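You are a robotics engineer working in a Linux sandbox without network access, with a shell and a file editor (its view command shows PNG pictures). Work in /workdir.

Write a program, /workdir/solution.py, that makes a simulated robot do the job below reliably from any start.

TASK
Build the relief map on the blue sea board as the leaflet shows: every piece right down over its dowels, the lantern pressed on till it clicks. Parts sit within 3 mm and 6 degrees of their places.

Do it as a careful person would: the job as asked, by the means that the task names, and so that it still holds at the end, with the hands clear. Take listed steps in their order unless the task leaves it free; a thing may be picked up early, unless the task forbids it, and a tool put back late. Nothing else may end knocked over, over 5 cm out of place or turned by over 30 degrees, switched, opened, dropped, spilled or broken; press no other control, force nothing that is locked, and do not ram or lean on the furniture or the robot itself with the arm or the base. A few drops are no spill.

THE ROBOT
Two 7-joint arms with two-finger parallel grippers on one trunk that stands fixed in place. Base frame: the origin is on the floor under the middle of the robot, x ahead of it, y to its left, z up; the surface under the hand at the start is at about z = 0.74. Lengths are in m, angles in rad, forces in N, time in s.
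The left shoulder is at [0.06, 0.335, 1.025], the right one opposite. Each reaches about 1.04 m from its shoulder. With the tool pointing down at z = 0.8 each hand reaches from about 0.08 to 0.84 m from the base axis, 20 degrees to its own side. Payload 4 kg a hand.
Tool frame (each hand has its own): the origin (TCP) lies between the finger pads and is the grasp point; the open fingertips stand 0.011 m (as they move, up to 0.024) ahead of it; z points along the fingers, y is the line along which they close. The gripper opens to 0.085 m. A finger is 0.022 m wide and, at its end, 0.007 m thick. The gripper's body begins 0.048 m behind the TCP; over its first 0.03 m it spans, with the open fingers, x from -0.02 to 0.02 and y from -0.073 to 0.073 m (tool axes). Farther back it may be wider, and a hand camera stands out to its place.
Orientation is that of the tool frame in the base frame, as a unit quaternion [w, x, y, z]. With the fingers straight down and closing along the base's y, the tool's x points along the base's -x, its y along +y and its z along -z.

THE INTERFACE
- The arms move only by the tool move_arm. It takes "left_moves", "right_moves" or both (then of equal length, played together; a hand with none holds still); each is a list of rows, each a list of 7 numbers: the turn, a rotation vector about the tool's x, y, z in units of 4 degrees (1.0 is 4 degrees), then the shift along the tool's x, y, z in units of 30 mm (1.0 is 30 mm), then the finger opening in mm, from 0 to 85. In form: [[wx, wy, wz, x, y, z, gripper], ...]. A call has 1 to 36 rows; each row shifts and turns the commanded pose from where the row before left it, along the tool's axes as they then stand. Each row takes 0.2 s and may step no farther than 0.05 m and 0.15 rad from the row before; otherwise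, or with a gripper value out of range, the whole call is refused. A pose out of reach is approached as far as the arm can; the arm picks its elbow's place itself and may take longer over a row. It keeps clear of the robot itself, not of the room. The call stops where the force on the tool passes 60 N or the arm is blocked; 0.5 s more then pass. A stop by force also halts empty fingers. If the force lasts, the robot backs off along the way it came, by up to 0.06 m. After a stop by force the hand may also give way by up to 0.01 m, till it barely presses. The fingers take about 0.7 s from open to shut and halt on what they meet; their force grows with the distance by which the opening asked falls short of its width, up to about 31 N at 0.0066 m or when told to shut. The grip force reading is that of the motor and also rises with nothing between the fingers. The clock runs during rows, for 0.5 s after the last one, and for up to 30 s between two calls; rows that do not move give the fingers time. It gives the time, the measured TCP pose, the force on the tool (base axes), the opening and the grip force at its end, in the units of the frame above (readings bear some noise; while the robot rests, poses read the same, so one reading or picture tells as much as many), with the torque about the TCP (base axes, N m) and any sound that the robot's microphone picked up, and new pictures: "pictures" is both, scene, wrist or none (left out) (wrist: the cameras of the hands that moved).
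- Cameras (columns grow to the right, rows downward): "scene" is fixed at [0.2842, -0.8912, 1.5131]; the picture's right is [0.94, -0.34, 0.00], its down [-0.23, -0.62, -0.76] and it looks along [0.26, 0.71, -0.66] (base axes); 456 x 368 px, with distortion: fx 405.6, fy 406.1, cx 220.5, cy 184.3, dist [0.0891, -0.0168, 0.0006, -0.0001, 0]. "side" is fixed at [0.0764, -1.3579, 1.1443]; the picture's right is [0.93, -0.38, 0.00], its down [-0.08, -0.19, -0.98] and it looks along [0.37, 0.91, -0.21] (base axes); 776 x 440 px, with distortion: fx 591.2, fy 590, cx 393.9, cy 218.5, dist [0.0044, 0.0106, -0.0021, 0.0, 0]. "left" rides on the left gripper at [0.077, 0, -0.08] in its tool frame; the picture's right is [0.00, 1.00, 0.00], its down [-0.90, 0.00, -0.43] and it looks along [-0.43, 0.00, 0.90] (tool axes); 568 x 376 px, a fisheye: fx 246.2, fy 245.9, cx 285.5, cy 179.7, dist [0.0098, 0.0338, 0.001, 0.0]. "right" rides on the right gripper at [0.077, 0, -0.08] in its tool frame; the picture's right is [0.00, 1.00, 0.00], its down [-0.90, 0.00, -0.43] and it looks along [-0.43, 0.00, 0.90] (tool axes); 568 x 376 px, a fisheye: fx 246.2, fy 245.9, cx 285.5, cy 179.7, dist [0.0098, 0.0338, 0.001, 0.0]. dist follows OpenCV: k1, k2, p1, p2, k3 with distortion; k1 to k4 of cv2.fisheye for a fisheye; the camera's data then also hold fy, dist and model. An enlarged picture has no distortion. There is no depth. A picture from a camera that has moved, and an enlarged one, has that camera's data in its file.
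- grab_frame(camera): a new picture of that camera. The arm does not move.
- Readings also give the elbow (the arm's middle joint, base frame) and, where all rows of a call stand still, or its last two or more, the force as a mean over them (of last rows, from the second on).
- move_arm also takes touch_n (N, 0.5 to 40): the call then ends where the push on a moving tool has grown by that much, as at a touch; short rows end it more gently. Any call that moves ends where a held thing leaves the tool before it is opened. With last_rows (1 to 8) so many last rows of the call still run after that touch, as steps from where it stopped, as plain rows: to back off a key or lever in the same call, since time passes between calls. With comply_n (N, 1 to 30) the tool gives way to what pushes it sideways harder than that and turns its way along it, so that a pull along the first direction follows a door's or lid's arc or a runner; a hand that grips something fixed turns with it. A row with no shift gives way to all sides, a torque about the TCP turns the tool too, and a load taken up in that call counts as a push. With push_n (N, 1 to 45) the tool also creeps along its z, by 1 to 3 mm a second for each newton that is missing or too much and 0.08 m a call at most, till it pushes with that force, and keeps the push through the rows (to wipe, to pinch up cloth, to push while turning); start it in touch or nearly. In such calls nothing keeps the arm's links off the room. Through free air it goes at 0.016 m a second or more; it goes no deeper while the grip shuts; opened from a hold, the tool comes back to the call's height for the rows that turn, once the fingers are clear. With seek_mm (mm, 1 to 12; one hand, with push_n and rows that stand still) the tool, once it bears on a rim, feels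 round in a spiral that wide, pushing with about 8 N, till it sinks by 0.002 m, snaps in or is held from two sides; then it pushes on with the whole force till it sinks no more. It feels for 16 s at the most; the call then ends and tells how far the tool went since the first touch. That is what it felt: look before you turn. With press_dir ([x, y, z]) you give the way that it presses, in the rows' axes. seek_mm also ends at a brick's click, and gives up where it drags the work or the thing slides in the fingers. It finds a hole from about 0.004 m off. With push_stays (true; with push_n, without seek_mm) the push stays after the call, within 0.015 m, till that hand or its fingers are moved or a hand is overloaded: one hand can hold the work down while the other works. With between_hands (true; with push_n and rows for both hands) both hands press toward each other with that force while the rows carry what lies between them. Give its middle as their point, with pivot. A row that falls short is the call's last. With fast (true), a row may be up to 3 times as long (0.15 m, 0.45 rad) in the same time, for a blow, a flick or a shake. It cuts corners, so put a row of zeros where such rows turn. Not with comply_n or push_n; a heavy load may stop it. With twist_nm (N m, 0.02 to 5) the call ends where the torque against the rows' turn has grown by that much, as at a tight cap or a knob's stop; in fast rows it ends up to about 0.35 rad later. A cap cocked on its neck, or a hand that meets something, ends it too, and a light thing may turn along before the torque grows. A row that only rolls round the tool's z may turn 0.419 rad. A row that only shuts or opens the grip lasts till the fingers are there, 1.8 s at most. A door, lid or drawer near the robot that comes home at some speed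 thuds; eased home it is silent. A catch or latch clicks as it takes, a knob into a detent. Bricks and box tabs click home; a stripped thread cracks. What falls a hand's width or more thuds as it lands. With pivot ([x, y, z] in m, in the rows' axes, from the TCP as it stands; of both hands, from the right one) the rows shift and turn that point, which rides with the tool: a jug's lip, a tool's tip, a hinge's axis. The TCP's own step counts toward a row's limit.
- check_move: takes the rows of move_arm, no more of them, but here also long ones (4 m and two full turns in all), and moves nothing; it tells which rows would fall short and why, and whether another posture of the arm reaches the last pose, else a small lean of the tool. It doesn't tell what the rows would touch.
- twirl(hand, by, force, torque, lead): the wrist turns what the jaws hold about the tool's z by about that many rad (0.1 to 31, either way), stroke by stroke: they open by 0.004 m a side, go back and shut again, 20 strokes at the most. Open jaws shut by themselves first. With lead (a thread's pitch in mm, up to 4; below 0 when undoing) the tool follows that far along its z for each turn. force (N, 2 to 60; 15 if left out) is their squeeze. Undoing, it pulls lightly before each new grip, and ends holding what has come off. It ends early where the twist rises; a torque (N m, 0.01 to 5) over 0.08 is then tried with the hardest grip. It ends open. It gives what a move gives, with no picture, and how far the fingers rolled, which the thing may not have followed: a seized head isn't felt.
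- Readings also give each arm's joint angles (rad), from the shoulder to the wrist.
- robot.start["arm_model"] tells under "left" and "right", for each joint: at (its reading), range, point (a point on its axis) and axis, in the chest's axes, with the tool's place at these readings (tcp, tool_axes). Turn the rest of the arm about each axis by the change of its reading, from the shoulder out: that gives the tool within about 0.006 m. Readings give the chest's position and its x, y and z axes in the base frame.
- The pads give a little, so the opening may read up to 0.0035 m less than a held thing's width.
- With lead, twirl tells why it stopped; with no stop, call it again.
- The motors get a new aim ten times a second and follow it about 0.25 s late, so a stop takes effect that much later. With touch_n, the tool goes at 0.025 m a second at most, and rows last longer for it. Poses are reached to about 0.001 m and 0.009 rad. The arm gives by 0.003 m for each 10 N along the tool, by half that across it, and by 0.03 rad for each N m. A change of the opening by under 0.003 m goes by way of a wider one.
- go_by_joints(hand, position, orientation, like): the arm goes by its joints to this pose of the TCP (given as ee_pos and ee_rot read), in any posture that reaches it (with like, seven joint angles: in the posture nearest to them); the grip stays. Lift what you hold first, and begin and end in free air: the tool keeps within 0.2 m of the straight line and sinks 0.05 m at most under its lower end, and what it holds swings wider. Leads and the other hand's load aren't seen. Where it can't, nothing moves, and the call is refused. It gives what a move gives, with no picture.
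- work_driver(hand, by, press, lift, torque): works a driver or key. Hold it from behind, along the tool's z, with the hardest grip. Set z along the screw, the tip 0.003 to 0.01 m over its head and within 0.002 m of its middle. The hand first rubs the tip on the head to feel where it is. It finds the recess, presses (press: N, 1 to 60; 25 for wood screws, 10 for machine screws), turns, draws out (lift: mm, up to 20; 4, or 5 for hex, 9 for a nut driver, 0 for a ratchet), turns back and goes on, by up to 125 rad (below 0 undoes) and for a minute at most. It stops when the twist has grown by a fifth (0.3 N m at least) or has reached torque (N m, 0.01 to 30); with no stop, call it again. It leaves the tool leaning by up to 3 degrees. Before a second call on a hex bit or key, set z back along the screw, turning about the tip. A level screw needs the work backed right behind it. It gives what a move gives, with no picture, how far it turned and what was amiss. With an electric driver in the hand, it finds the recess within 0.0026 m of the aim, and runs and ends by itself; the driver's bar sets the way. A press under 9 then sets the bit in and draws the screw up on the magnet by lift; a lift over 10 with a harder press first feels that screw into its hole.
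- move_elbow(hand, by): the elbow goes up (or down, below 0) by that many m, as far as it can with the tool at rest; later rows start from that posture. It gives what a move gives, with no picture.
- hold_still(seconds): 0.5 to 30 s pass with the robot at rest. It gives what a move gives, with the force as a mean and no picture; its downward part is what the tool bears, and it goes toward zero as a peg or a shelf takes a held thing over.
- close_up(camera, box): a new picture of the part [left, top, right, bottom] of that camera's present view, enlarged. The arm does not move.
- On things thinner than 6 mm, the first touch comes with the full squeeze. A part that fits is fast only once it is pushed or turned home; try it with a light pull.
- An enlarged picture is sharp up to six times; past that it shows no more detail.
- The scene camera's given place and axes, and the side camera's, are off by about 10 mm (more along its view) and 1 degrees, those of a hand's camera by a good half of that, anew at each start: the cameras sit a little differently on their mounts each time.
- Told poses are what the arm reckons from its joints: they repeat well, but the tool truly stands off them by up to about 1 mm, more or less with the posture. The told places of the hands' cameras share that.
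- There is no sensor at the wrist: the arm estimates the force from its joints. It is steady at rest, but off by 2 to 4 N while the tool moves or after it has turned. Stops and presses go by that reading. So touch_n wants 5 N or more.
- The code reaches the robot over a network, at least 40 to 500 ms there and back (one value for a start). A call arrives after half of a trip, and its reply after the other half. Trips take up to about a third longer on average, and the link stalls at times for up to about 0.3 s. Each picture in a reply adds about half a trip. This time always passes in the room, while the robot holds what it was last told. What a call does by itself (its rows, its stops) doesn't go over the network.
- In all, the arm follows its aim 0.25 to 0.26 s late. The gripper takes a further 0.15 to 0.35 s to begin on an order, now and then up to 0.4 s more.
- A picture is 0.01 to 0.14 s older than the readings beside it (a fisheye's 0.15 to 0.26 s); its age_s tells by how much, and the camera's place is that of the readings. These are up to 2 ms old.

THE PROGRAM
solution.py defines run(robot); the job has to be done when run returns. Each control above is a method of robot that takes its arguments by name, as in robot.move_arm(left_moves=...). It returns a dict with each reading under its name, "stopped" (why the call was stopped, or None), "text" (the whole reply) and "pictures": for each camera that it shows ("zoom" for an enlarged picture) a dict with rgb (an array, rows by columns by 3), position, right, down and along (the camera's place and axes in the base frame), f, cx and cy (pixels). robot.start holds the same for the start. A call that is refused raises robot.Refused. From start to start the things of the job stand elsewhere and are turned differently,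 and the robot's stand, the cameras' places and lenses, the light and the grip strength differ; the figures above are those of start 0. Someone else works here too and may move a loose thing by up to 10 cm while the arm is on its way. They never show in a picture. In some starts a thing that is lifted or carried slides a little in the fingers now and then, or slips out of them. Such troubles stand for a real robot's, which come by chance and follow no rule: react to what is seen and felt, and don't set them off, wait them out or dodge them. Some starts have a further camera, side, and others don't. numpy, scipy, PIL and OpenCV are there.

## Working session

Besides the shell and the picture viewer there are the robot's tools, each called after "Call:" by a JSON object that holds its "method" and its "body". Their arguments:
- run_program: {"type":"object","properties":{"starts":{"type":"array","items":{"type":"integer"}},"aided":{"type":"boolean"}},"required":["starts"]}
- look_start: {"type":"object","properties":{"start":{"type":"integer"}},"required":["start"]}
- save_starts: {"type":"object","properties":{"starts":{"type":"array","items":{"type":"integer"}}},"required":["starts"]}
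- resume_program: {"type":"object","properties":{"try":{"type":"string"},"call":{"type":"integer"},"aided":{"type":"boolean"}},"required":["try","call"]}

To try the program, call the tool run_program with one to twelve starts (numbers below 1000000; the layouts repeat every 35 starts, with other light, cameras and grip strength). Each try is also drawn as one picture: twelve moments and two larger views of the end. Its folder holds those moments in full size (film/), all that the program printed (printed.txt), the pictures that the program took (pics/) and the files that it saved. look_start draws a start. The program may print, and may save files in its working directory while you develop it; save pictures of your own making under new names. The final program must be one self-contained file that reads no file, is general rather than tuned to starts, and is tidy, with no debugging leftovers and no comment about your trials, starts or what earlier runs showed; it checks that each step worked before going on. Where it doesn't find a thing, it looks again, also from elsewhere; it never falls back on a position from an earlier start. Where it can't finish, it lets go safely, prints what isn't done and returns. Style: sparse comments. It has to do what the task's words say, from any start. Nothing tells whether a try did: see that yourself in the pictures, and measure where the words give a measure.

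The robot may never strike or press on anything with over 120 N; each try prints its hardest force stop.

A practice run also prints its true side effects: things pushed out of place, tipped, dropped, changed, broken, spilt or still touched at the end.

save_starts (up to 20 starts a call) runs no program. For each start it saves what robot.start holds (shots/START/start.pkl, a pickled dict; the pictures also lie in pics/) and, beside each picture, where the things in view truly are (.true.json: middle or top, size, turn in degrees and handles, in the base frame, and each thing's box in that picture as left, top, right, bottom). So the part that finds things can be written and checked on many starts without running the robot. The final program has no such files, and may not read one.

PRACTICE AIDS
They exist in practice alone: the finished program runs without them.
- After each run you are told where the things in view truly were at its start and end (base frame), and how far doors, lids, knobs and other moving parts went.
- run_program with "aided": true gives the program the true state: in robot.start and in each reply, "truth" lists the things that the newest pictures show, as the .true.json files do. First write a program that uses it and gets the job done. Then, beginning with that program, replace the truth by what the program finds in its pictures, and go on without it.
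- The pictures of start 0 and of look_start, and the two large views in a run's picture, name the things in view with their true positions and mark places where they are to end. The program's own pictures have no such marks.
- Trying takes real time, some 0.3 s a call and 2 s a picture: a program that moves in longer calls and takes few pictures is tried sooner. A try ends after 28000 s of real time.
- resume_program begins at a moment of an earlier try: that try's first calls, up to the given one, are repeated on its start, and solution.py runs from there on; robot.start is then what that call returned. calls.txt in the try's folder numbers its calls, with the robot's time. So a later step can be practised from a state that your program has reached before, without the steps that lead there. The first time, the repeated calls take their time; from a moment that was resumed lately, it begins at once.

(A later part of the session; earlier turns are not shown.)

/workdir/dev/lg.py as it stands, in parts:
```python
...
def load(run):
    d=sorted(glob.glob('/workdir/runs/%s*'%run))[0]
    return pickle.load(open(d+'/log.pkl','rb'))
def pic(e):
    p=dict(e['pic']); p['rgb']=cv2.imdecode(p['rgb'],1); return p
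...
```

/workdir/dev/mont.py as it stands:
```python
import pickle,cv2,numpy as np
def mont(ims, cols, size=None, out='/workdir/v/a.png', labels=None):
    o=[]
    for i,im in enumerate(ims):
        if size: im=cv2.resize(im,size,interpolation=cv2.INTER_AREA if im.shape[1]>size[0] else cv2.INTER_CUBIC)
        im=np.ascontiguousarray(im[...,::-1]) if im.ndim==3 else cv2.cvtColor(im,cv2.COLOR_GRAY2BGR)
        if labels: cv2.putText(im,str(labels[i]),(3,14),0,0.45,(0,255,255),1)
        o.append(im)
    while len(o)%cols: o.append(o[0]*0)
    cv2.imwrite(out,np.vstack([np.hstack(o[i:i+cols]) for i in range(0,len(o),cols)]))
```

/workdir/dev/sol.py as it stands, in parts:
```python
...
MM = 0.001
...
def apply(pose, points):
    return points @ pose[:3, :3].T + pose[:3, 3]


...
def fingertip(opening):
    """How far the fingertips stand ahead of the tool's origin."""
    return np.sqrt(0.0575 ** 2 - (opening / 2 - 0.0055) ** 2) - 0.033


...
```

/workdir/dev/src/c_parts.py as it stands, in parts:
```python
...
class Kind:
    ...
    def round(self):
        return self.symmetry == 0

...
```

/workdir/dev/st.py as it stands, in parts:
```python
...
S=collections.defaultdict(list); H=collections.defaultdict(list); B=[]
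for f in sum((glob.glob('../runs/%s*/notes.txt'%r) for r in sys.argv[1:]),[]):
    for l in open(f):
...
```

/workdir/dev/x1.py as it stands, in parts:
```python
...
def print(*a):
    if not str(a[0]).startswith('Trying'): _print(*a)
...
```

Call:
{"method": "run_program", "body": {"starts": [59,60,61,62,63,64,65,66,67,68,69,49]}}

```text
start 59: the program ran to its end; ended at 593 s after 239 calls; force stops 0; side effects: none; picture: runs/018_start59/film.png
truly, at the start (base frame, m): long beach layer middle [0.675, 0.332, 0.746], turned -177.0 degrees; middle beach layer middle [0.622, 0.552, 0.746], turned -155.0 degrees; short beach layer middle [0.849, -0.161, 0.746], turned 15.0 degrees; long grass layer middle [0.793, 0.435, 0.746], turned -2.0 degrees; short grass layer middle [0.64, -0.12, 0.746], turned -88.0 degrees; rock layer middle [0.673, -0.299, 0.746], turned 26.0 degrees; long hill layer middle [0.848, 0.563, 0.746], turned 64.0 degrees; short hill layer middle [0.486, 0.143, 0.746], turned -104.0 degrees; snow layer middle [0.432, 0.289, 0.746], turned -19.0 degrees; model tree middle [0.661, -0.235, 0.762], turned 57.0 degrees; model tree middle [0.419, -0.304, 0.762], turned 60.0 degrees; model tree middle [0.504, -0.045, 0.762], turned -88.0 degrees; model tree middle [0.554, -0.41, 0.762], turned -138.0 degrees; castle tower middle [0.825, -0.356, 0.761], turned 103.0 degrees; model lighthouse middle [0.715, -0.123, 0.768], turned 149.0 degrees; model bridge middle [0.906, -0.328, 0.751], turned 74.0 degrees
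truly, at the end (base frame, m): long beach layer middle [0.729, 0.117, 0.766], turned -90.0 degrees; middle beach layer middle [0.643, 0.189, 0.766], turned -90.0 degrees; short beach layer middle [0.643, 0.047, 0.766], turned -90.0 degrees; long grass layer middle [0.729, 0.119, 0.778], turned -90.0 degrees; short grass layer middle [0.643, 0.175, 0.778], turned -90.0 degrees; rock layer middle [0.643, 0.066, 0.778], turned -90.0 degrees; long hill layer middle [0.729, 0.11, 0.79], turned -90.0 degrees; short hill layer middle [0.643, 0.175, 0.79], turned -90.0 degrees; snow layer middle [0.73, 0.111, 0.802], turned -90.0 degrees; model tree middle [0.643, 0.233, 0.794], turned 27.0 degrees; model tree middle [0.729, 0.181, 0.806], turned 44.0 degrees; model tree middle [0.729, 0.22, 0.794], turned -57.0 degrees; model tree middle [0.643, 0.161, 0.818], turned -19.0 degrees; castle tower middle [0.729, 0.094, 0.829], turned 133.0 degrees; model lighthouse middle [0.643, 0.055, 0.812], turned 165.0 degrees; model bridge middle [0.686, 0.014, 0.783], turned 0.0 degrees
[214] trouble the tree is not where it was
The relief map is built.
real 1062 s, cpu 64 s, 160 calls, 77 views

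start 60: the program ran to its end; ended at 686 s after 239 calls; force stops 0; side effects: none; picture: runs/018_start60/film.png
truly, at the start (base frame, m): long beach layer middle [0.716, 0.387, 0.746], turned 178.0 degrees; middle beach layer middle [0.469, 0.599, 0.746], turned -11.0 degrees; short beach layer middle [0.579, -0.057, 0.746], turned 158.0 degrees; long grass layer middle [0.719, 0.469, 0.746], turned -176.0 degrees; short grass layer middle [0.633, -0.359, 0.746], turned 160.0 degrees; rock layer middle [0.441, -0.309, 0.746], turned 20.0 degrees; long hill layer middle [0.757, 0.591, 0.746], turned -84.0 degrees; short hill layer middle [0.844, -0.321, 0.746], turned 156.0 degrees; snow layer middle [0.392, 0.165, 0.746], turned -172.0 degrees; model tree middle [0.706, -0.244, 0.762], turned 124.0 degrees; model tree middle [0.758, -0.226, 0.762], turned 172.0 degrees; model tree middle [0.415, -0.213, 0.762], turned -153.0 degrees; model tree middle [0.7, -0.018, 0.762], turned 69.0 degrees; castle tower middle [0.414, -0.073, 0.761], turned -132.0 degrees; model lighthouse middle [0.562, -0.263, 0.768], turned -106.0 degrees; model bridge middle [0.393, 0.063, 0.751], turned 66.0 degrees
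truly, at the end (base frame, m): long beach layer middle [0.679, 0.167, 0.766], turned -90.0 degrees; middle beach layer middle [0.594, 0.24, 0.766], turned -90.0 degrees; short beach layer middle [0.593, 0.098, 0.766], turned -90.0 degrees; long grass layer middle [0.679, 0.169, 0.778], turned -90.0 degrees; short grass layer middle [0.593, 0.225, 0.778], turned -90.0 degrees; rock layer middle [0.593, 0.116, 0.778], turned -90.0 degrees; long hill layer middle [0.679, 0.159, 0.79], turned -90.0 degrees; short hill layer middle [0.593, 0.225, 0.79], turned -90.0 degrees; snow layer middle [0.68, 0.161, 0.802], turned -91.0 degrees; model tree middle [0.593, 0.284, 0.794], turned 141.0 degrees; model tree middle [0.593, 0.21, 0.818], turned -139.0 degrees; model tree middle [0.679, 0.27, 0.794], turned -105.0 degrees; model tree middle [0.68, 0.232, 0.806], turned 28.0 degrees; castle tower middle [0.679, 0.143, 0.829], turned -107.0 degrees; model lighthouse middle [0.593, 0.105, 0.812], turned -74.0 degrees; model bridge middle [0.636, 0.064, 0.783], turned 179.0 degrees
The relief map is built.
real 1196 s, cpu 60 s, 161 calls, 75 views

start 61: the program ran to its end; ended at 845 s after 296 calls; force stops 0; side effects: none; picture: runs/018_start61/film.png
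truly, at the start (base frame, m): long beach layer middle [0.667, 0.171, 0.746], turned 179.0 degrees; middle beach layer middle [0.45, 0.126, 0.746], turned 47.0 degrees; short beach layer middle [0.538, -0.258, 0.746], turned -175.0 degrees; long grass layer middle [0.894, 0.377, 0.746], turned -70.0 degrees; short grass layer middle [0.439, -0.348, 0.746], turned -9.0 degrees; rock layer middle [0.692, -0.309, 0.746], turned -99.0 degrees; long hill layer middle [0.654, 0.471, 0.746], turned -1.0 degrees; short hill layer middle [0.76, -0.244, 0.746], turned 3.0 degrees; snow layer middle [0.662, 0.301, 0.746], turned -55.0 degrees; model tree middle [0.807, -0.482, 0.762], turned 47.0 degrees; model tree middle [0.744, -0.392, 0.762], turned 11.0 degrees; model tree middle [0.677, -0.547, 0.762], turned -122.0 degrees; model tree middle [0.463, -0.44, 0.762], turned -9.0 degrees; castle tower middle [0.618, -0.603, 0.761], turned -23.0 degrees; model lighthouse middle [0.726, -0.506, 0.768], turned 24.0 degrees; model bridge middle [0.893, -0.443, 0.751], turned -45.0 degrees
truly, at the end (base frame, m): long beach layer middle [0.729, -0.033, 0.766], turned -90.0 degrees; middle beach layer middle [0.644, 0.04, 0.766], turned -90.0 degrees; short beach layer middle [0.643, -0.102, 0.766], turned -90.0 degrees; long grass layer middle [0.729, -0.03, 0.778], turned -90.0 degrees; short grass layer middle [0.643, 0.025, 0.778], turned -90.0 degrees; rock layer middle [0.643, -0.084, 0.778], turned -90.0 degrees; long hill layer middle [0.729, -0.041, 0.79], turned -90.0 degrees; short hill layer middle [0.643, 0.025, 0.79], turned -90.0 degrees; snow layer middle [0.729, -0.039, 0.802], turned -90.0 degrees; model tree middle [0.643, 0.011, 0.818], turned -140.0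 degrees; model tree middle [0.729, 0.032, 0.806], turned 40.0 degrees; model tree middle [0.729, 0.07, 0.794], turned -70.0 degrees; model tree middle [0.644, 0.084, 0.794], turned 17.0 degrees; castle tower middle [0.729, -0.056, 0.829], turned 23.0 degrees; model lighthouse middle [0.643, -0.095, 0.812], turned 68.0 degrees; model bridge middle [0.686, -0.136, 0.783], turned 0.0 degrees
[259] trouble the tree does not go down
The relief map is built.
real 1518 s, cpu 69 s, 201 calls, 92 views

start 62: the program ran to its end; ended at 617 s after 245 calls; force stops 0; side effects: none; picture: runs/018_start62/film.png
truly, at the start (base frame, m): long beach layer middle [0.602, 0.221, 0.746], turned -177.0 degrees; middle beach layer middle [0.57, 0.483, 0.746], turned 9.0 degrees; short beach layer middle [0.577, -0.211, 0.746], turned 173.0 degrees; long grass layer middle [0.73, 0.353, 0.746], turned 14.0 degrees; short grass layer middle [0.409, -0.06, 0.746], turned 9.0 degrees; rock layer middle [0.901, -0.342, 0.746], turned -18.0 degrees; long hill layer middle [0.841, 0.507, 0.746], turned -134.0 degrees; short hill layer middle [0.761, -0.306, 0.746], turned 158.0 degrees; snow layer middle [0.397, 0.181, 0.746], turned 63.0 degrees; model tree middle [0.435, -0.123, 0.762], turned -55.0 degrees; model tree middle [0.531, -0.531, 0.762], turned 114.0 degrees; model tree middle [0.657, -0.443, 0.762], turned -120.0 degrees; model tree middle [0.713, -0.366, 0.762], turned -75.0 degrees; castle tower middle [0.544, -0.399, 0.761], turned -83.0 degrees; model lighthouse middle [0.386, -0.363, 0.768], turned -13.0 degrees; model bridge middle [0.625, -0.292, 0.751], turned -171.0 degrees
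truly, at the end (base frame, m): long beach layer middle [0.679, 0.018, 0.766], turned -90.0 degrees; middle beach layer middle [0.594, 0.09, 0.766], turned -90.0 degrees; short beach layer middle [0.593, -0.052, 0.766], turned -90.0 degrees; long grass layer middle [0.679, 0.02, 0.778], turned -90.0 degrees; short grass layer middle [0.593, 0.075, 0.778], turned -90.0 degrees; rock layer middle [0.593, -0.034, 0.778], turned -90.0 degrees; long hill layer middle [0.679, 0.01, 0.79], turned -90.0 degrees; short hill layer middle [0.593, 0.075, 0.79], turned -90.0 degrees; snow layer middle [0.679, 0.011, 0.802], turned -90.0 degrees; model tree middle [0.679, 0.12, 0.794], turned -18.0 degrees; model tree middle [0.593, 0.134, 0.794], turned -180.0 degrees; model tree middle [0.679, 0.082, 0.806], turned -72.0 degrees; model tree middle [0.593, 0.062, 0.818], turned -40.0 degrees; castle tower middle [0.679, -0.006, 0.829], turned -54.0 degrees; model lighthouse middle [0.593, -0.044, 0.812], turned 20.0 degrees; model bridge middle [0.636, -0.086, 0.783], turned 180.0 degrees
The relief map is built.
real 1115 s, cpu 57 s, 161 calls, 80 views

start 63: the program ran to its end; ended at 661 s after 255 calls; force stops 0; side effects: none; picture: runs/018_start63/film.png
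truly, at the start (base frame, m): long beach layer middle [0.642, 0.269, 0.746], turned 179.0 degrees; middle beach layer middle [0.526, 0.576, 0.746], turned 5.0 degrees; short beach layer middle [0.399, 0.058, 0.746], turned 124.0 degrees; long grass layer middle [0.74, 0.479, 0.746], turned 66.0 degrees; short grass layer middle [0.581, -0.403, 0.746], turned 176.0 degrees; rock layer middle [0.902, -0.193, 0.746], turned -95.0 degrees; long hill layer middle [0.386, 0.218, 0.746], turned 91.0 degrees; short hill layer middle [0.643, -0.306, 0.746], turned 76.0 degrees; snow layer middle [0.633, 0.374, 0.746], turned 101.0 degrees; model tree middle [0.768, -0.198, 0.762], turned -172.0 degrees; model tree middle [0.624, -0.492, 0.762], turned 148.0 degrees; model tree middle [0.74, -0.242, 0.762], turned -89.0 degrees; model tree middle [0.457, -0.117, 0.762], turned -82.0 degrees; castle tower middle [0.628, -0.197, 0.761], turned -169.0 degrees; model lighthouse middle [0.526, -0.125, 0.768], turned 137.0 degrees; model bridge middle [0.698, -0.128, 0.751], turned -17.0 degrees
truly, at the end (base frame, m): long beach layer middle [0.679, 0.067, 0.766], turned -90.0 degrees; middle beach layer middle [0.594, 0.14, 0.766], turned -90.0 degrees; short beach layer middle [0.593, -0.002, 0.766], turned -90.0 degrees; long grass layer middle [0.679, 0.069, 0.778], turned -90.0 degrees; short grass layer middle [0.593, 0.125, 0.778], turned -90.0 degrees; rock layer middle [0.593, 0.017, 0.778], turned -90.0 degrees; long hill layer middle [0.679, 0.06, 0.79], turned -90.0 degrees; short hill layer middle [0.594, 0.124, 0.79], turned -90.0 degrees; snow layer middle [0.68, 0.061, 0.802], turned -90.0 degrees; model tree middle [0.593, 0.111, 0.818], turned -138.0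 degrees; model tree middle [0.593, 0.183, 0.794], turned -157.0 degrees; model tree middle [0.68, 0.132, 0.806], turned -61.0 degrees; model tree middle [0.679, 0.169, 0.794], turned -46.0 degrees; castle tower middle [0.679, 0.044, 0.829], turned -160.0 degrees; model lighthouse middle [0.594, 0.006, 0.812], turned 151.0 degrees; model bridge middle [0.636, -0.037, 0.783], turned 0.0 degrees
The relief map is built.
real 1198 s, cpu 62 s, 174 calls, 78 views

start 64: the program ran to its end; ended at 646 s after 251 calls; force stops 0; side effects: none; picture: runs/018_start64/film.png
truly, at the start (base frame, m): long beach layer middle [0.64, 0.185, 0.746], turned -178.0 degrees; middle beach layer middle [0.522, 0.409, 0.746], turned 126.0 degrees; short beach layer middle [0.337, -0.424, 0.746], turned 78.0 degrees; long grass layer middle [0.698, 0.286, 0.746], turned -6.0 degrees; short grass layer middle [0.412, -0.061, 0.746], turned 168.0 degrees; rock layer middle [0.346, -0.172, 0.746], turned -18.0 degrees; long hill layer middle [0.757, 0.412, 0.746], turned -161.0 degrees; short hill layer middle [0.737, -0.23, 0.746], turned -1.0 degrees; snow layer middle [0.414, 0.072, 0.746], turned -74.0 degrees; model tree middle [0.766, -0.423, 0.762], turned 65.0 degrees; model tree middle [0.56, -0.279, 0.762], turned -167.0 degrees; model tree middle [0.72, -0.489, 0.762], turned 109.0 degrees; model tree middle [0.694, -0.34, 0.762], turned -33.0 degrees; castle tower middle [0.665, -0.253, 0.761], turned 37.0 degrees; model lighthouse middle [0.726, -0.288, 0.768], turned 159.0 degrees; model bridge middle [0.581, -0.38, 0.751], turned -158.0 degrees
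truly, at the end (base frame, m): long beach layer middle [0.678, -0.033, 0.766], turned -90.0 degrees; middle beach layer middle [0.593, 0.04, 0.766], turned -90.0 degrees; short beach layer middle [0.593, -0.103, 0.766], turned -90.0 degrees; long grass layer middle [0.679, -0.03, 0.778], turned -90.0 degrees; short grass layer middle [0.593, 0.025, 0.778], turned -90.0 degrees; rock layer middle [0.593, -0.084, 0.778], turned -90.0 degrees; long hill layer middle [0.679, -0.04, 0.79], turned -90.0 degrees; short hill layer middle [0.593, 0.024, 0.79], turned -90.0 degrees; snow layer middle [0.679, -0.04, 0.802], turned -90.0 degrees; model tree middle [0.679, 0.032, 0.806], turned 100.0 degrees; model tree middle [0.593, 0.01, 0.818], turned -133.0 degrees; model tree middle [0.679, 0.069, 0.794], turned 156.0 degrees; model tree middle [0.593, 0.084, 0.794], turned 5.0 degrees; castle tower middle [0.679, -0.056, 0.829], turned 53.0 degrees; model lighthouse middle [0.593, -0.094, 0.812], turned 177.0 degrees; model bridge middle [0.635, -0.136, 0.783], turned 180.0 degrees
The relief map is built.
real 1146 s, cpu 70 s, 165 calls, 80 views

start 65: the program ran to its end; ended at 637 s after 245 calls; force stops 0; side effects: none; picture: runs/018_start65/film.png
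truly, at the start (base frame, m): long beach layer middle [0.416, 0.218, 0.746], turned 25.0 degrees; middle beach layer middle [0.803, 0.28, 0.746], turned 135.0 degrees; short beach layer middle [0.43, -0.256, 0.746], turned -52.0 degrees; long grass layer middle [0.619, 0.264, 0.746], turned -79.0 degrees; short grass layer middle [0.41, -0.052, 0.746], turned -83.0 degrees; rock layer middle [0.837, -0.459, 0.746], turned -172.0 degrees; long hill layer middle [0.745, 0.429, 0.746], turned 39.0 degrees; short hill layer middle [0.65, -0.231, 0.746], turned 154.0 degrees; snow layer middle [0.458, 0.361, 0.746], turned -21.0 degrees; model tree middle [0.535, -0.456, 0.762], turned 162.0 degrees; model tree middle [0.724, -0.389, 0.762], turned -151.0 degrees; model tree middle [0.609, -0.437, 0.762], turned 48.0 degrees; model tree middle [0.493, -0.394, 0.762], turned -10.0 degrees; castle tower middle [0.56, -0.384, 0.761], turned -39.0 degrees; model lighthouse middle [0.636, -0.377, 0.768], turned 167.0 degrees; model bridge middle [0.566, -0.275, 0.751], turned -83.0 degrees
truly, at the end (base frame, m): long beach layer middle [0.679, -0.032, 0.766], turned -90.0 degrees; middle beach layer middle [0.593, 0.041, 0.766], turned -90.0 degrees; short beach layer middle [0.593, -0.102, 0.766], turned -90.0 degrees; long grass layer middle [0.679, -0.03, 0.778], turned -90.0 degrees; short grass layer middle [0.592, 0.026, 0.778], turned -89.0 degrees; rock layer middle [0.593, -0.083, 0.778], turned -90.0 degrees; long hill layer middle [0.679, -0.04, 0.79], turned -90.0 degrees; short hill layer middle [0.593, 0.025, 0.79], turned -89.0 degrees; snow layer middle [0.679, -0.039, 0.802], turned -90.0 degrees; model tree middle [0.679, 0.033, 0.806], turned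 -155.0 degrees; model tree middle [0.679, 0.07, 0.794], turned -119.0 degrees; model tree middle [0.593, 0.011, 0.818], turned 98.0 degrees; model tree middle [0.593, 0.084, 0.794], turned 37.0 degrees; castle tower middle [0.68, -0.056, 0.829], turned -9.0 degrees; model lighthouse middle [0.594, -0.094, 0.812], turned -163.0 degrees; model bridge middle [0.636, -0.136, 0.783], turned -180.0 degrees
[156] trouble the bridge is not where it was
The relief map is built.
real 1177 s, cpu 65 s, 163 calls, 77 views

start 66: the program ran to its end; ended at 650 s after 253 calls; force stops 0; side effects: none; picture: runs/018_start66/film.png
truly, at the start (base frame, m): long beach layer middle [0.395, 0.053, 0.746], turned -79.0 degrees; middle beach layer middle [0.541, 0.376, 0.746], turned -115.0 degrees; short beach layer middle [0.442, -0.175, 0.746], turned -178.0 degrees; long grass layer middle [0.71, 0.402, 0.746], turned -176.0 degrees; short grass layer middle [0.577, -0.201, 0.746], turned -103.0 degrees; rock layer middle [0.622, -0.378, 0.746], turned 125.0 degrees; long hill layer middle [0.766, 0.524, 0.746], turned 104.0 degrees; short hill layer middle [0.886, -0.339, 0.746], turned -1.0 degrees; snow layer middle [0.46, 0.506, 0.746], turned -40.0 degrees; model tree middle [0.729, -0.306, 0.762], turned -119.0 degrees; model tree middle [0.67, -0.256, 0.762], turned 99.0 degrees; model tree middle [0.548, -0.338, 0.762], turned -176.0 degrees; model tree middle [0.497, -0.286, 0.762], turned 49.0 degrees; castle tower middle [0.62, -0.497, 0.761], turned -44.0 degrees; model lighthouse middle [0.376, -0.254, 0.768], turned -3.0 degrees; model bridge middle [0.719, -0.179, 0.751], turned 171.0 degrees
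truly, at the end (base frame, m): long beach layer middle [0.679, 0.069, 0.766], turned -90.0 degrees; middle beach layer middle [0.593, 0.141, 0.766], turned -90.0 degrees; short beach layer middle [0.593, -0.002, 0.766], turned -90.0 degrees; long grass layer middle [0.679, 0.07, 0.778], turned -90.0 degrees; short grass layer middle [0.593, 0.125, 0.778], turned -90.0 degrees; rock layer middle [0.593, 0.016, 0.778], turned -90.0 degrees; long hill layer middle [0.679, 0.06, 0.79], turned -90.0 degrees; short hill layer middle [0.593, 0.126, 0.79], turned -90.0 degrees; snow layer middle [0.679, 0.062, 0.802], turned -90.0 degrees; model tree middle [0.593, 0.184, 0.794], turned -88.0 degrees; model tree middle [0.679, 0.132, 0.806], turned 127.0 degrees; model tree middle [0.593, 0.111, 0.818], turned -132.0 degrees; model tree middle [0.679, 0.17, 0.794], turned 49.0 degrees; castle tower middle [0.68, 0.044, 0.829], turned 1.0 degrees; model lighthouse middle [0.593, 0.006, 0.812], turned 24.0 degrees; model bridge middle [0.636, -0.036, 0.783], turned -180.0 degrees
The relief map is built.
real 1171 s, cpu 59 s, 173 calls, 78 views

start 67: the program ran to its end; ended at 579 s after 236 calls; force stops 0; side effects: none; picture: runs/018_start67/film.png
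truly, at the start (base frame, m): long beach layer middle [0.601, 0.233, 0.746], turned -172.0 degrees; middle beach layer middle [0.549, 0.443, 0.746], turned -133.0 degrees; short beach layer middle [0.382, -0.14, 0.746], turned -112.0 degrees; long grass layer middle [0.675, 0.33, 0.746], turned 0.0 degrees; short grass layer middle [0.553, -0.349, 0.746], turned -25.0 degrees; rock layer middle [0.762, -0.385, 0.746], turned 40.0 degrees; long hill layer middle [0.87, 0.327, 0.746], turned -105.0 degrees; short hill layer middle [0.658, -0.346, 0.746], turned -143.0 degrees; snow layer middle [0.383, 0.255, 0.746], turned 29.0 degrees; model tree middle [0.714, -0.275, 0.762], turned -2.0 degrees; model tree middle [0.69, -0.481, 0.762], turned -12.0 degrees; model tree middle [0.619, -0.528, 0.762], turned 7.0 degrees; model tree middle [0.463, -0.151, 0.762], turned 156.0 degrees; castle tower middle [0.573, -0.175, 0.761], turned -103.0 degrees; model lighthouse middle [0.579, -0.473, 0.768], turned 15.0 degrees; model bridge middle [0.708, -0.188, 0.751], turned -21.0 degrees
truly, at the end (base frame, m): long beach layer middle [0.679, 0.017, 0.766], turned -90.0 degrees; middle beach layer middle [0.593, 0.09, 0.766], turned -90.0 degrees; short beach layer middle [0.593, -0.053, 0.766], turned -90.0 degrees; long grass layer middle [0.679, 0.02, 0.778], turned -90.0 degrees; short grass layer middle [0.592, 0.076, 0.778], turned -90.0 degrees; rock layer middle [0.593, -0.034, 0.778], turned -90.0 degrees; long hill layer middle [0.679, 0.01, 0.79], turned -90.0 degrees; short hill layer middle [0.593, 0.075, 0.79], turned -90.0 degrees; snow layer middle [0.679, 0.01, 0.802], turned -90.0 degrees; model tree middle [0.68, 0.082, 0.806], turned 30.0 degrees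; model tree middle [0.593, 0.061, 0.818], turned 37.0 degrees; model tree middle [0.593, 0.134, 0.794], turned 65.0 degrees; model tree middle [0.679, 0.12, 0.794], turned -167.0 degrees; castle tower middle [0.679, -0.006, 0.829], turned -86.0 degrees; model lighthouse middle [0.594, -0.044, 0.812], turned 57.0 degrees; model bridge middle [0.635, -0.087, 0.783], turned 0.0 degrees
The relief map is built.
real 1056 s, cpu 54 s, 160 calls, 74 views

start 68: the program ran to its end; ended at 724 s after 252 calls; force stops 0; side effects: none; picture: runs/018_start68/film.png
truly, at the start (base frame, m): long beach layer middle [0.665, 0.317, 0.746], turned -179.0 degrees; middle beach layer middle [0.438, 0.403, 0.746], turned -84.0 degrees; short beach layer middle [0.546, -0.104, 0.746], turned 173.0 degrees; long grass layer middle [0.679, 0.464, 0.746], turned -18.0 degrees; short grass layer middle [0.45, 0.038, 0.746], turned 153.0 degrees; rock layer middle [0.622, -0.196, 0.746], turned -166.0 degrees; long hill layer middle [0.926, 0.49, 0.746], turned -138.0 degrees; short hill layer middle [0.738, -0.234, 0.746], turned 168.0 degrees; snow layer middle [0.466, 0.224, 0.746], turned 152.0 degrees; model tree middle [0.828, -0.287, 0.762], turned -26.0 degrees; model tree middle [0.432, -0.208, 0.762], turned -89.0 degrees; model tree middle [0.526, -0.318, 0.762], turned -81.0 degrees; model tree middle [0.94, -0.145, 0.762], turned -26.0 degrees; castle tower middle [0.707, -0.411, 0.761], turned 127.0 degrees; model lighthouse middle [0.74, -0.311, 0.768], turned 7.0 degrees; model bridge middle [0.724, -0.116, 0.751], turned -56.0 degrees
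truly, at the end (base frame, m): long beach layer middle [0.729, 0.118, 0.766], turned -90.0 degrees; middle beach layer middle [0.643, 0.19, 0.766], turned -90.0 degrees; short beach layer middle [0.643, 0.048, 0.766], turned -90.0 degrees; long grass layer middle [0.729, 0.12, 0.778], turned -90.0 degrees; short grass layer middle [0.642, 0.175, 0.778], turned -90.0 degrees; rock layer middle [0.642, 0.066, 0.778], turned -90.0 degrees; long hill layer middle [0.729, 0.11, 0.79], turned -90.0 degrees; short hill layer middle [0.643, 0.175, 0.79], turned -90.0 degrees; snow layer middle [0.73, 0.111, 0.802], turned -90.0 degrees; model tree middle [0.643, 0.234, 0.794], turned 17.0 degrees; model tree middle [0.729, 0.22, 0.794], turned -51.0 degrees; model tree middle [0.729, 0.182, 0.806], turned -120.0 degrees; model tree middle [0.643, 0.161, 0.818], turned -82.0 degrees; castle tower middle [0.729, 0.094, 0.829], turned -173.0 degrees; model lighthouse middle [0.644, 0.056, 0.812], turned 32.0 degrees; model bridge middle [0.687, 0.014, 0.783], turned 0.0 degrees
[62] SETBACK travel False stopped in row 3 (left hand): the held t (20
[62] trouble the left arm was stopped on its way
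The relief map is built.
real 1244 s, cpu 75 s, 170 calls, 79 views

start 69: the program ran to its end; ended at 772 s after 295 calls; force stops 0; side effects: none; picture: runs/018_start69/film.png
truly, at the start (base frame, m): long beach layer middle [0.627, 0.329, 0.746], turned -179.0 degrees; middle beach layer middle [0.563, 0.57, 0.746], turned 91.0 degrees; short beach layer middle [0.596, -0.082, 0.746], turned 180.0 degrees; long grass layer middle [0.629, 0.415, 0.746], turned 2.0 degrees; short grass layer middle [0.374, -0.277, 0.746], turned 133.0 degrees; rock layer middle [0.555, -0.19, 0.746], turned -79.0 degrees; long hill layer middle [0.754, 0.527, 0.746], turned -121.0 degrees; short hill layer middle [0.372, 0.076, 0.746], turned -170.0 degrees; snow layer middle [0.396, 0.388, 0.746], turned -68.0 degrees; model tree middle [0.906, -0.192, 0.762], turned 3.0 degrees; model tree middle [0.848, -0.228, 0.762], turned 130.0 degrees; model tree middle [0.82, -0.132, 0.762], turned -157.0 degrees; model tree middle [0.767, -0.275, 0.762], turned 62.0 degrees; castle tower middle [0.413, -0.053, 0.761], turned 143.0 degrees; model lighthouse middle [0.362, -0.102, 0.768], turned 97.0 degrees; model bridge middle [0.644, -0.306, 0.751], turned 131.0 degrees
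truly, at the end (base frame, m): long beach layer middle [0.679, 0.117, 0.766], turned -90.0 degrees; middle beach layer middle [0.593, 0.19, 0.766], turned -90.0 degrees; short beach layer middle [0.593, 0.047, 0.766], turned -90.0 degrees; long grass layer middle [0.679, 0.12, 0.778], turned -90.0 degrees; short grass layer middle [0.593, 0.176, 0.778], turned -90.0 degrees; rock layer middle [0.593, 0.066, 0.778], turned -90.0 degrees; long hill layer middle [0.679, 0.109, 0.79], turned -90.0 degrees; short hill layer middle [0.593, 0.174, 0.79], turned -90.0 degrees; snow layer middle [0.68, 0.111, 0.802], turned -90.0 degrees; model tree middle [0.593, 0.161, 0.818], turned 10.0 degrees; model tree middle [0.593, 0.234, 0.794], turned -167.0 degrees; model tree middle [0.679, 0.22, 0.794], turned -128.0 degrees; model tree middle [0.679, 0.182, 0.806], turned 97.0 degrees; castle tower middle [0.679, 0.094, 0.829], turned 173.0 degrees; model lighthouse middle [0.593, 0.056, 0.812], turned 98.0 degrees; model bridge middle [0.636, 0.014, 0.783], turned 180.0 degrees
The relief map is built.
real 1369 s, cpu 106 s, 194 calls, 98 views

start 49: the program ran to its end; ended at 882 s after 305 calls; force stops 0; side effects: none; picture: runs/018_start49/film.png
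truly, at the start (base frame, m): long beach layer middle [0.677, 0.185, 0.746], turned 180.0 degrees; middle beach layer middle [0.846, 0.401, 0.746], turned 25.0 degrees; short beach layer middle [0.469, -0.151, 0.746], turned 94.0 degrees; long grass layer middle [0.684, 0.28, 0.746], turned -19.0 degrees; short grass layer middle [0.875, -0.489, 0.746], turned 70.0 degrees; rock layer middle [0.775, -0.383, 0.746], turned 10.0 degrees; long hill layer middle [0.598, 0.427, 0.746], turned -154.0 degrees; short hill layer middle [0.665, -0.45, 0.746], turned 111.0 degrees; snow layer middle [0.523, 0.314, 0.746], turned 12.0 degrees; model tree middle [0.461, -0.244, 0.762], turned 54.0 degrees; model tree middle [0.615, -0.226, 0.762], turned 172.0 degrees; model tree middle [0.559, -0.342, 0.762], turned 150.0 degrees; model tree middle [0.587, -0.572, 0.762], turned 27.0 degrees; castle tower middle [0.743, -0.52, 0.761], turned -102.0 degrees; model lighthouse middle [0.435, -0.532, 0.768], turned 5.0 degrees; model bridge middle [0.692, -0.302, 0.751], turned 104.0 degrees
truly, at the end (base frame, m): long beach layer middle [0.728, -0.033, 0.766], turned -90.0 degrees; middle beach layer middle [0.643, 0.039, 0.766], turned -90.0 degrees; short beach layer middle [0.643, -0.102, 0.766], turned -90.0 degrees; long grass layer middle [0.729, -0.03, 0.778], turned -90.0 degrees; short grass layer middle [0.643, 0.025, 0.778], turned -90.0 degrees; rock layer middle [0.643, -0.083, 0.778], turned -90.0 degrees; long hill layer middle [0.729, -0.04, 0.79], turned -90.0 degrees; short hill layer middle [0.643, 0.025, 0.79], turned -90.0 degrees; snow layer middle [0.73, -0.04, 0.802], turned -90.0 degrees; model tree middle [0.729, 0.07, 0.794], turned 93.0 degrees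; model tree middle [0.729, 0.032, 0.806], turned -167.0 degrees; model tree middle [0.643, 0.084, 0.794], turned -171.0 degrees; model tree middle [0.644, 0.011, 0.818], turned 74.0 degrees; castle tower middle [0.729, -0.057, 0.829], turned -57.0 degrees; model lighthouse middle [0.643, -0.095, 0.812], turned 50.0 degrees; model bridge middle [0.686, -0.137, 0.783], turned 180.0 degrees
The relief map is built.
real 1541 s, cpu 90 s, 199 calls, 104 views
```

```bash
cd /workdir/dev; export OMP_NUM_THREADS=1 OPENBLAS_NUM_THREADS=1; ls ../runs/018_start61 ../runs/018_start61/film; grep -B26 -A14 "does not go down" ../runs/018_start61/notes.txt | cut -c1-170; echo; grep -B4 -A12 "SETBACK travel" ../runs/018_start68/notes.txt | cut -c1-200; grep -c DROP ../runs/018_*/notes.txt | tr '\n' ' ' | sed 's/..\/runs\/018_//g; s/\/notes.txt//g'; grep -h "second press\|doubt" ../runs/018_*/notes.txt
```

```text
../runs/018_start61:
calls.txt
film
film.png
log.pkl
notes.txt
pics
printed.txt
solution.py

../runs/018_start61/film:
00_0s.png
01_34s.png
02_78s.png
03_109s.png
04_143s.png
05_182s.png
06_272s.png
07_338s.png
08_426s.png
09_529s.png
10_729s.png
11_845s.png
[232]   hold 0.91 34 (0.5 -0.1 -0.1 | 0.0 0.0 -0.0)
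[232]   board 1.00 32 (0.1 1.5 -0.0 | 0.0 -0.0 -0.0)
[233]   off (-0.3 0.1 13.3 | 0.1 0.3 -0.0) down  (0.2 -0.1 1.0 | 0.1 0.3 -0.0) [-0.3  1.1  2. ]
[236]   set tree 1.00 56 (0.3 -0.5 0.1 | -0.1 0.0 0.0) board 0.98 52 (-0.0 0.9 -0.1 | 0.0 -0.0 0.0)
[236] == tree
[236] plan 0.4 direct
[238] take right lean -15 roll 0 moved (1.9 -1.0 0.2 | -0.0 0.0 -0.0)
[240] width 24.4 of 25.0 (0.7 0.1 -0.7 | -0.1 0.1 -0.1) [ 0.3 -0.2  1.1] None
[242]   hold 0.89 44 (0.2 0.3 -0.0 | -0.0 0.0 -0.0)
[242]   board 0.77 22 (0.5 -0.9 -0.1 | -0.0 0.0 -0.0)
[243]   off (2.3 0.1 13.8 | -0.2 0.2 0.0) down stopped in row 11  (1.1 -0.6 9.7 | -0.0 -0.2 -0.1) [-0.6 -0.4 -0.7]
[245]   hold 0.89 45 (0.2 -0.2 -0.1 | -0.0 0.0 -0.0)
[245]   board 0.81 21 (0.6 -0.2 -0.0 | 0.0 -0.0 0.0)
[246]   off (0.8 -0.2 12.4 | 0.1 -0.2 0.0) down stopped in row 9 ( (-0.6 -0.1 9.6 | -0.0 0.1 -0.0) [ 1.3 -2.1  0.2]
[248]   hold 0.84 44 (0.1 0.0 -0.1 | -0.0 0.0 0.0)
[248]   board 0.79 19 (0.4 0.0 -0.0 | 0.0 -0.0 0.0)
[249]   off (-0.8 -0.2 12.7 | 0.1 0.0 -0.0) down stopped in row 8 ( (-0.0 0.2 9.5 | -0.0 0.1 -0.0) [-0.5  1.7  0.4]
[251]   hold 0.93 44 (0.1 -0.0 -0.1 | -0.0 0.0 0.0)
[251]   board 0.85 20 (0.7 -0.1 0.0 | -0.0 0.0 0.0)
[252]   off (0.7 0.6 12.1 | 0.1 0.0 -0.0) down stopped in row 8 ( (0.5 0.3 9.3 | -0.1 -0.2 -0.1) [-0.3  1.2  0.2]
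[254]   hold 0.91 44 (0.1 -0.0 -0.1 | -0.0 0.0 -0.0)
[254]   board 0.84 19 (0.6 -0.1 0.0 | 0.0 0.0 0.0)
[255]   off (0.1 0.6 12.3 | -0.0 -0.2 -0.0) down stopped in row 9 ( (0.0 0.7 9.2 | -0.3 0.3 -0.1) [1.  0.  0.5]
[257]   hold 0.89 44 (0.0 -0.1 -0.0 | -0.0 0.0 -0.0)
[257]   board 0.89 19 (0.6 -0.1 -0.0 | 0.0 -0.0 0.0)
[258]   off (0.4 0.4 12.3 | -0.3 0.3 0.0) down stopped in row 10  (-0.1 0.3 9.1 | 0.3 0.2 -0.0) [-1.7  0.4  0. ]
[259] trouble the tree does not go down
[259] lay down [0.39 0.01 0.74] lean -15 roll 0 tilt 0
[262]   hold 1.00 44 (-0.6 0.3 -0.2 | 0.8 2.1 0.3)
[263] put down [0.4  0.   0.77] (0.5 -0.6 0.8 | -0.0 -0.1 -0.1)
[272] examine tree [0.4  0.   0.76] 1.00 108 [0.4  0.   0.76] tilt 1
[272] plan 0.0 direct
[274] take left lean 0 roll 0 moved (0.8 -0.2 0.1 | -0.0 0.0 -0.0)
[276] width 24.8 of 25.0 (-0.1 0.2 -0.7 | 0.0 -0.3 -0.2) [-0.5  1.3  0.2] None
[278]   hold 0.92 36 (-0.1 0.3 -0.0 | -0.0 0.0 0.0)
[278]   board 0.89 19 (-0.8 -1.2 0.1 | -0.0 0.0 -0.0)
[279]   off (-1.3 1.7 14.2 | 0.2 0.1 -0.0) down  (0.3 0.3 -0.1 | -0.1 -0.2 -0.1) [-0.5  0.3  1.2]
[282]   set tree 1.00 61 (-0.6 0.4 0.7 | -0.2 0.8 0.0) board 0.94 36 (-0.8 -1.7 0.1 | -0.0 0.0 0.0)
[282] == lantern
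[282] plan 0.0 direct
[285] take right lean -0 roll 0 moved (-1.8 0.4 0.0 | -0.0 -0.0 0.0)

[57] == long beach
[57] plan 2.8 direct
[59] take left lean -15 roll 0 moved (-0.3 -0.4 1.6 | -0.0 -0.1 0.2)
[61] width 53.1 of 54.0 (0.6 0.7 -7.9 | 0.2 0.7 0.5) [-1.1 -1.8  9.5] None
[62] SETBACK travel False stopped in row 3 (left hand): the held t (203.7 -70.9 12.6 | 22.5 -0.2 86.3) [ 0.16  1.18  0.45  0.75 -0.39  1.54  0.17] [0.73 0.12 0.85] [-0.01 -0.25 -0.97] 4.87661264464253
[62] trouble the left arm was stopped on its way
[62] lay down [0.5  0.37 0.74] lean -14 roll -0 tilt 0
[63] SETBACK DROP long beach [0.5  0.37 0.79] 157.7 False
[70] examine long beach [0.67 0.33 0.75] 0.94 567 [0.66 0.33 0.75] tilt 1
[70] plan 1.3 direct
[72] take left lean 0 roll 0 moved (-0.0 0.5 0.6 | -0.0 -0.0 0.0)
[74] width 54.7 of 54.0 (0.6 -0.3 -0.5 | 0.1 0.0 -0.1) [-0.9  0.6 -0.9] None
[76]   hold 0.97 149 (0.0 0.1 0.0 | 0.0 0.0 -0.1)
[76]   board 0.96 135 (0.1 0.4 -0.1 | -0.0 -0.0 -0.0)
[77]   off (-0.7 -1.0 63.5 | 0.2 -0.1 -0.3) down  (0.5 0.1 0.6 | -0.1 0.1 0.2) [-0.4  0.4  1.9]
[80]   set long beach 0.95 191 (0.1 -0.1 0.9 | -0.2 -0.0 0.2) board 0.90 287 (0.1 0.5 -0.1 | -0.0 0.1 -0.0)
[80] == rock
start49:0 start59:0 start60:0 start61:0 start62:0 start63:0 start64:1 start65:0 start66:0 start67:0 start68:1 start69:4 
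```

```bash
cd /workdir/dev; export OMP_NUM_THREADS=1 OPENBLAS_NUM_THREADS=1; cat > q6.py <<'E'
from lg import *
rows=[];dist=[]
for d in sorted(glob.glob('/workdir/runs/01[0-8]_*')):
    try: L=pickle.load(open(d+'/log.pkl','rb'))
    except Exception: continue
    for k,c in enumerate(L['calls']):
        if c['o'].get('touch_n')==9 and c.get('opening',0)>.01:
            e=[e for e in L['views'] if e['ncall']<=k][-1]
            if not e['state']: continue
            off=norm(c['pose'][:3,3]-c['goal'][:3,3])/MM; dist.append(off)
            B=e['state']['board']; s=np.linspace(-1,1,600)
            rim=np.concatenate([np.c_[s*.14965,0*s+g*.10965,0*s] for g in(-1,1)]+[np.c_[0*s+g*.14965,s*.10965,0*s] for g in(-1,1)])
            q=apply(inv(c['pose']),apply(B,rim)); q=q[abs(q[:,0])<.011]
            if not len(q): continue
            out=(abs(q[:,1])-c['opening']/2)/MM; up=(fingertip(c['opening'])-q[:,2])/MM; j=(out-.4*up+99*(out<0)).argmin()
            if 0<out[j]<18 and up[j]>0: rows.append((round(out[j],1),round(up[j],1),round(off,1),bool(c['r']),d[-11:]))
for r in sorted(rows): print('thick %.1f at %.1f above the tip, short by %.1f %s %s'%r)
print(np.percentile(dist,[50,90,99]),np.round(sorted(dist)[-22:],1))
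L=load('018_start68'); print([c['r'] for c in L['calls'] if c['r'] and 'held' in c['r']])
E
python q6.py
python - <<'E'
from lg import *
ims=[];labs=[]
for d in sorted(glob.glob('/workdir/runs/018_*')):
    L=pickle.load(open(d+'/log.pkl','rb')); ims.append(pic(L['views'][-1])['rgb']); labs.append(d[-2:])
mont(ims,6,(255,255),labels=labs)
E
```

```text
thick 9.3 at 6.1 above the tip, short by 10.4 True 017_start12
thick 9.4 at 5.1 above the tip, short by 11.0 True 017_start12
thick 9.9 at 5.9 above the tip, short by 10.5 True 017_start12
thick 11.1 at 15.0 above the tip, short by 1.5 False 017_start21
thick 11.3 at 9.6 above the tip, short by 2.2 False /015_start3
thick 11.7 at 7.1 above the tip, short by 5.0 False 018_start68
thick 13.0 at 11.2 above the tip, short by 1.4 False 013_start18
thick 13.1 at 11.7 above the tip, short by 1.0 False 018_start63
thick 14.2 at 11.5 above the tip, short by 0.8 False 016_start19
thick 14.2 at 12.7 above the tip, short by 1.0 False /013_start9
thick 15.7 at 12.5 above the tip, short by 0.8 False 017_start11
thick 16.0 at 12.7 above the tip, short by 0.4 False 018_start62
thick 16.1 at 13.2 above the tip, short by 0.3 False 014_start11
thick 16.2 at 13.0 above the tip, short by 0.9 False 016_start11
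thick 16.4 at 12.9 above the tip, short by 1.0 False 018_start69
thick 17.1 at 11.0 above the tip, short by 1.5 False 011_start11
thick 17.1 at 13.9 above the tip, short by 0.6 False 018_start61
thick 17.3 at 11.5 above the tip, short by 0.9 False /017_start4
[0.7  1.14 2.55] [ 1.8  1.8  1.9  2.   2.1  2.1  2.2  2.3  2.3  2.5  2.5  2.9  5.   5.3  7.  10.3 10.4 10.5 11.  33.  33.2 33.3]
['stopped in row 3 (left hand): the held thing left the tool; the commanded pose is now the measured one']
```

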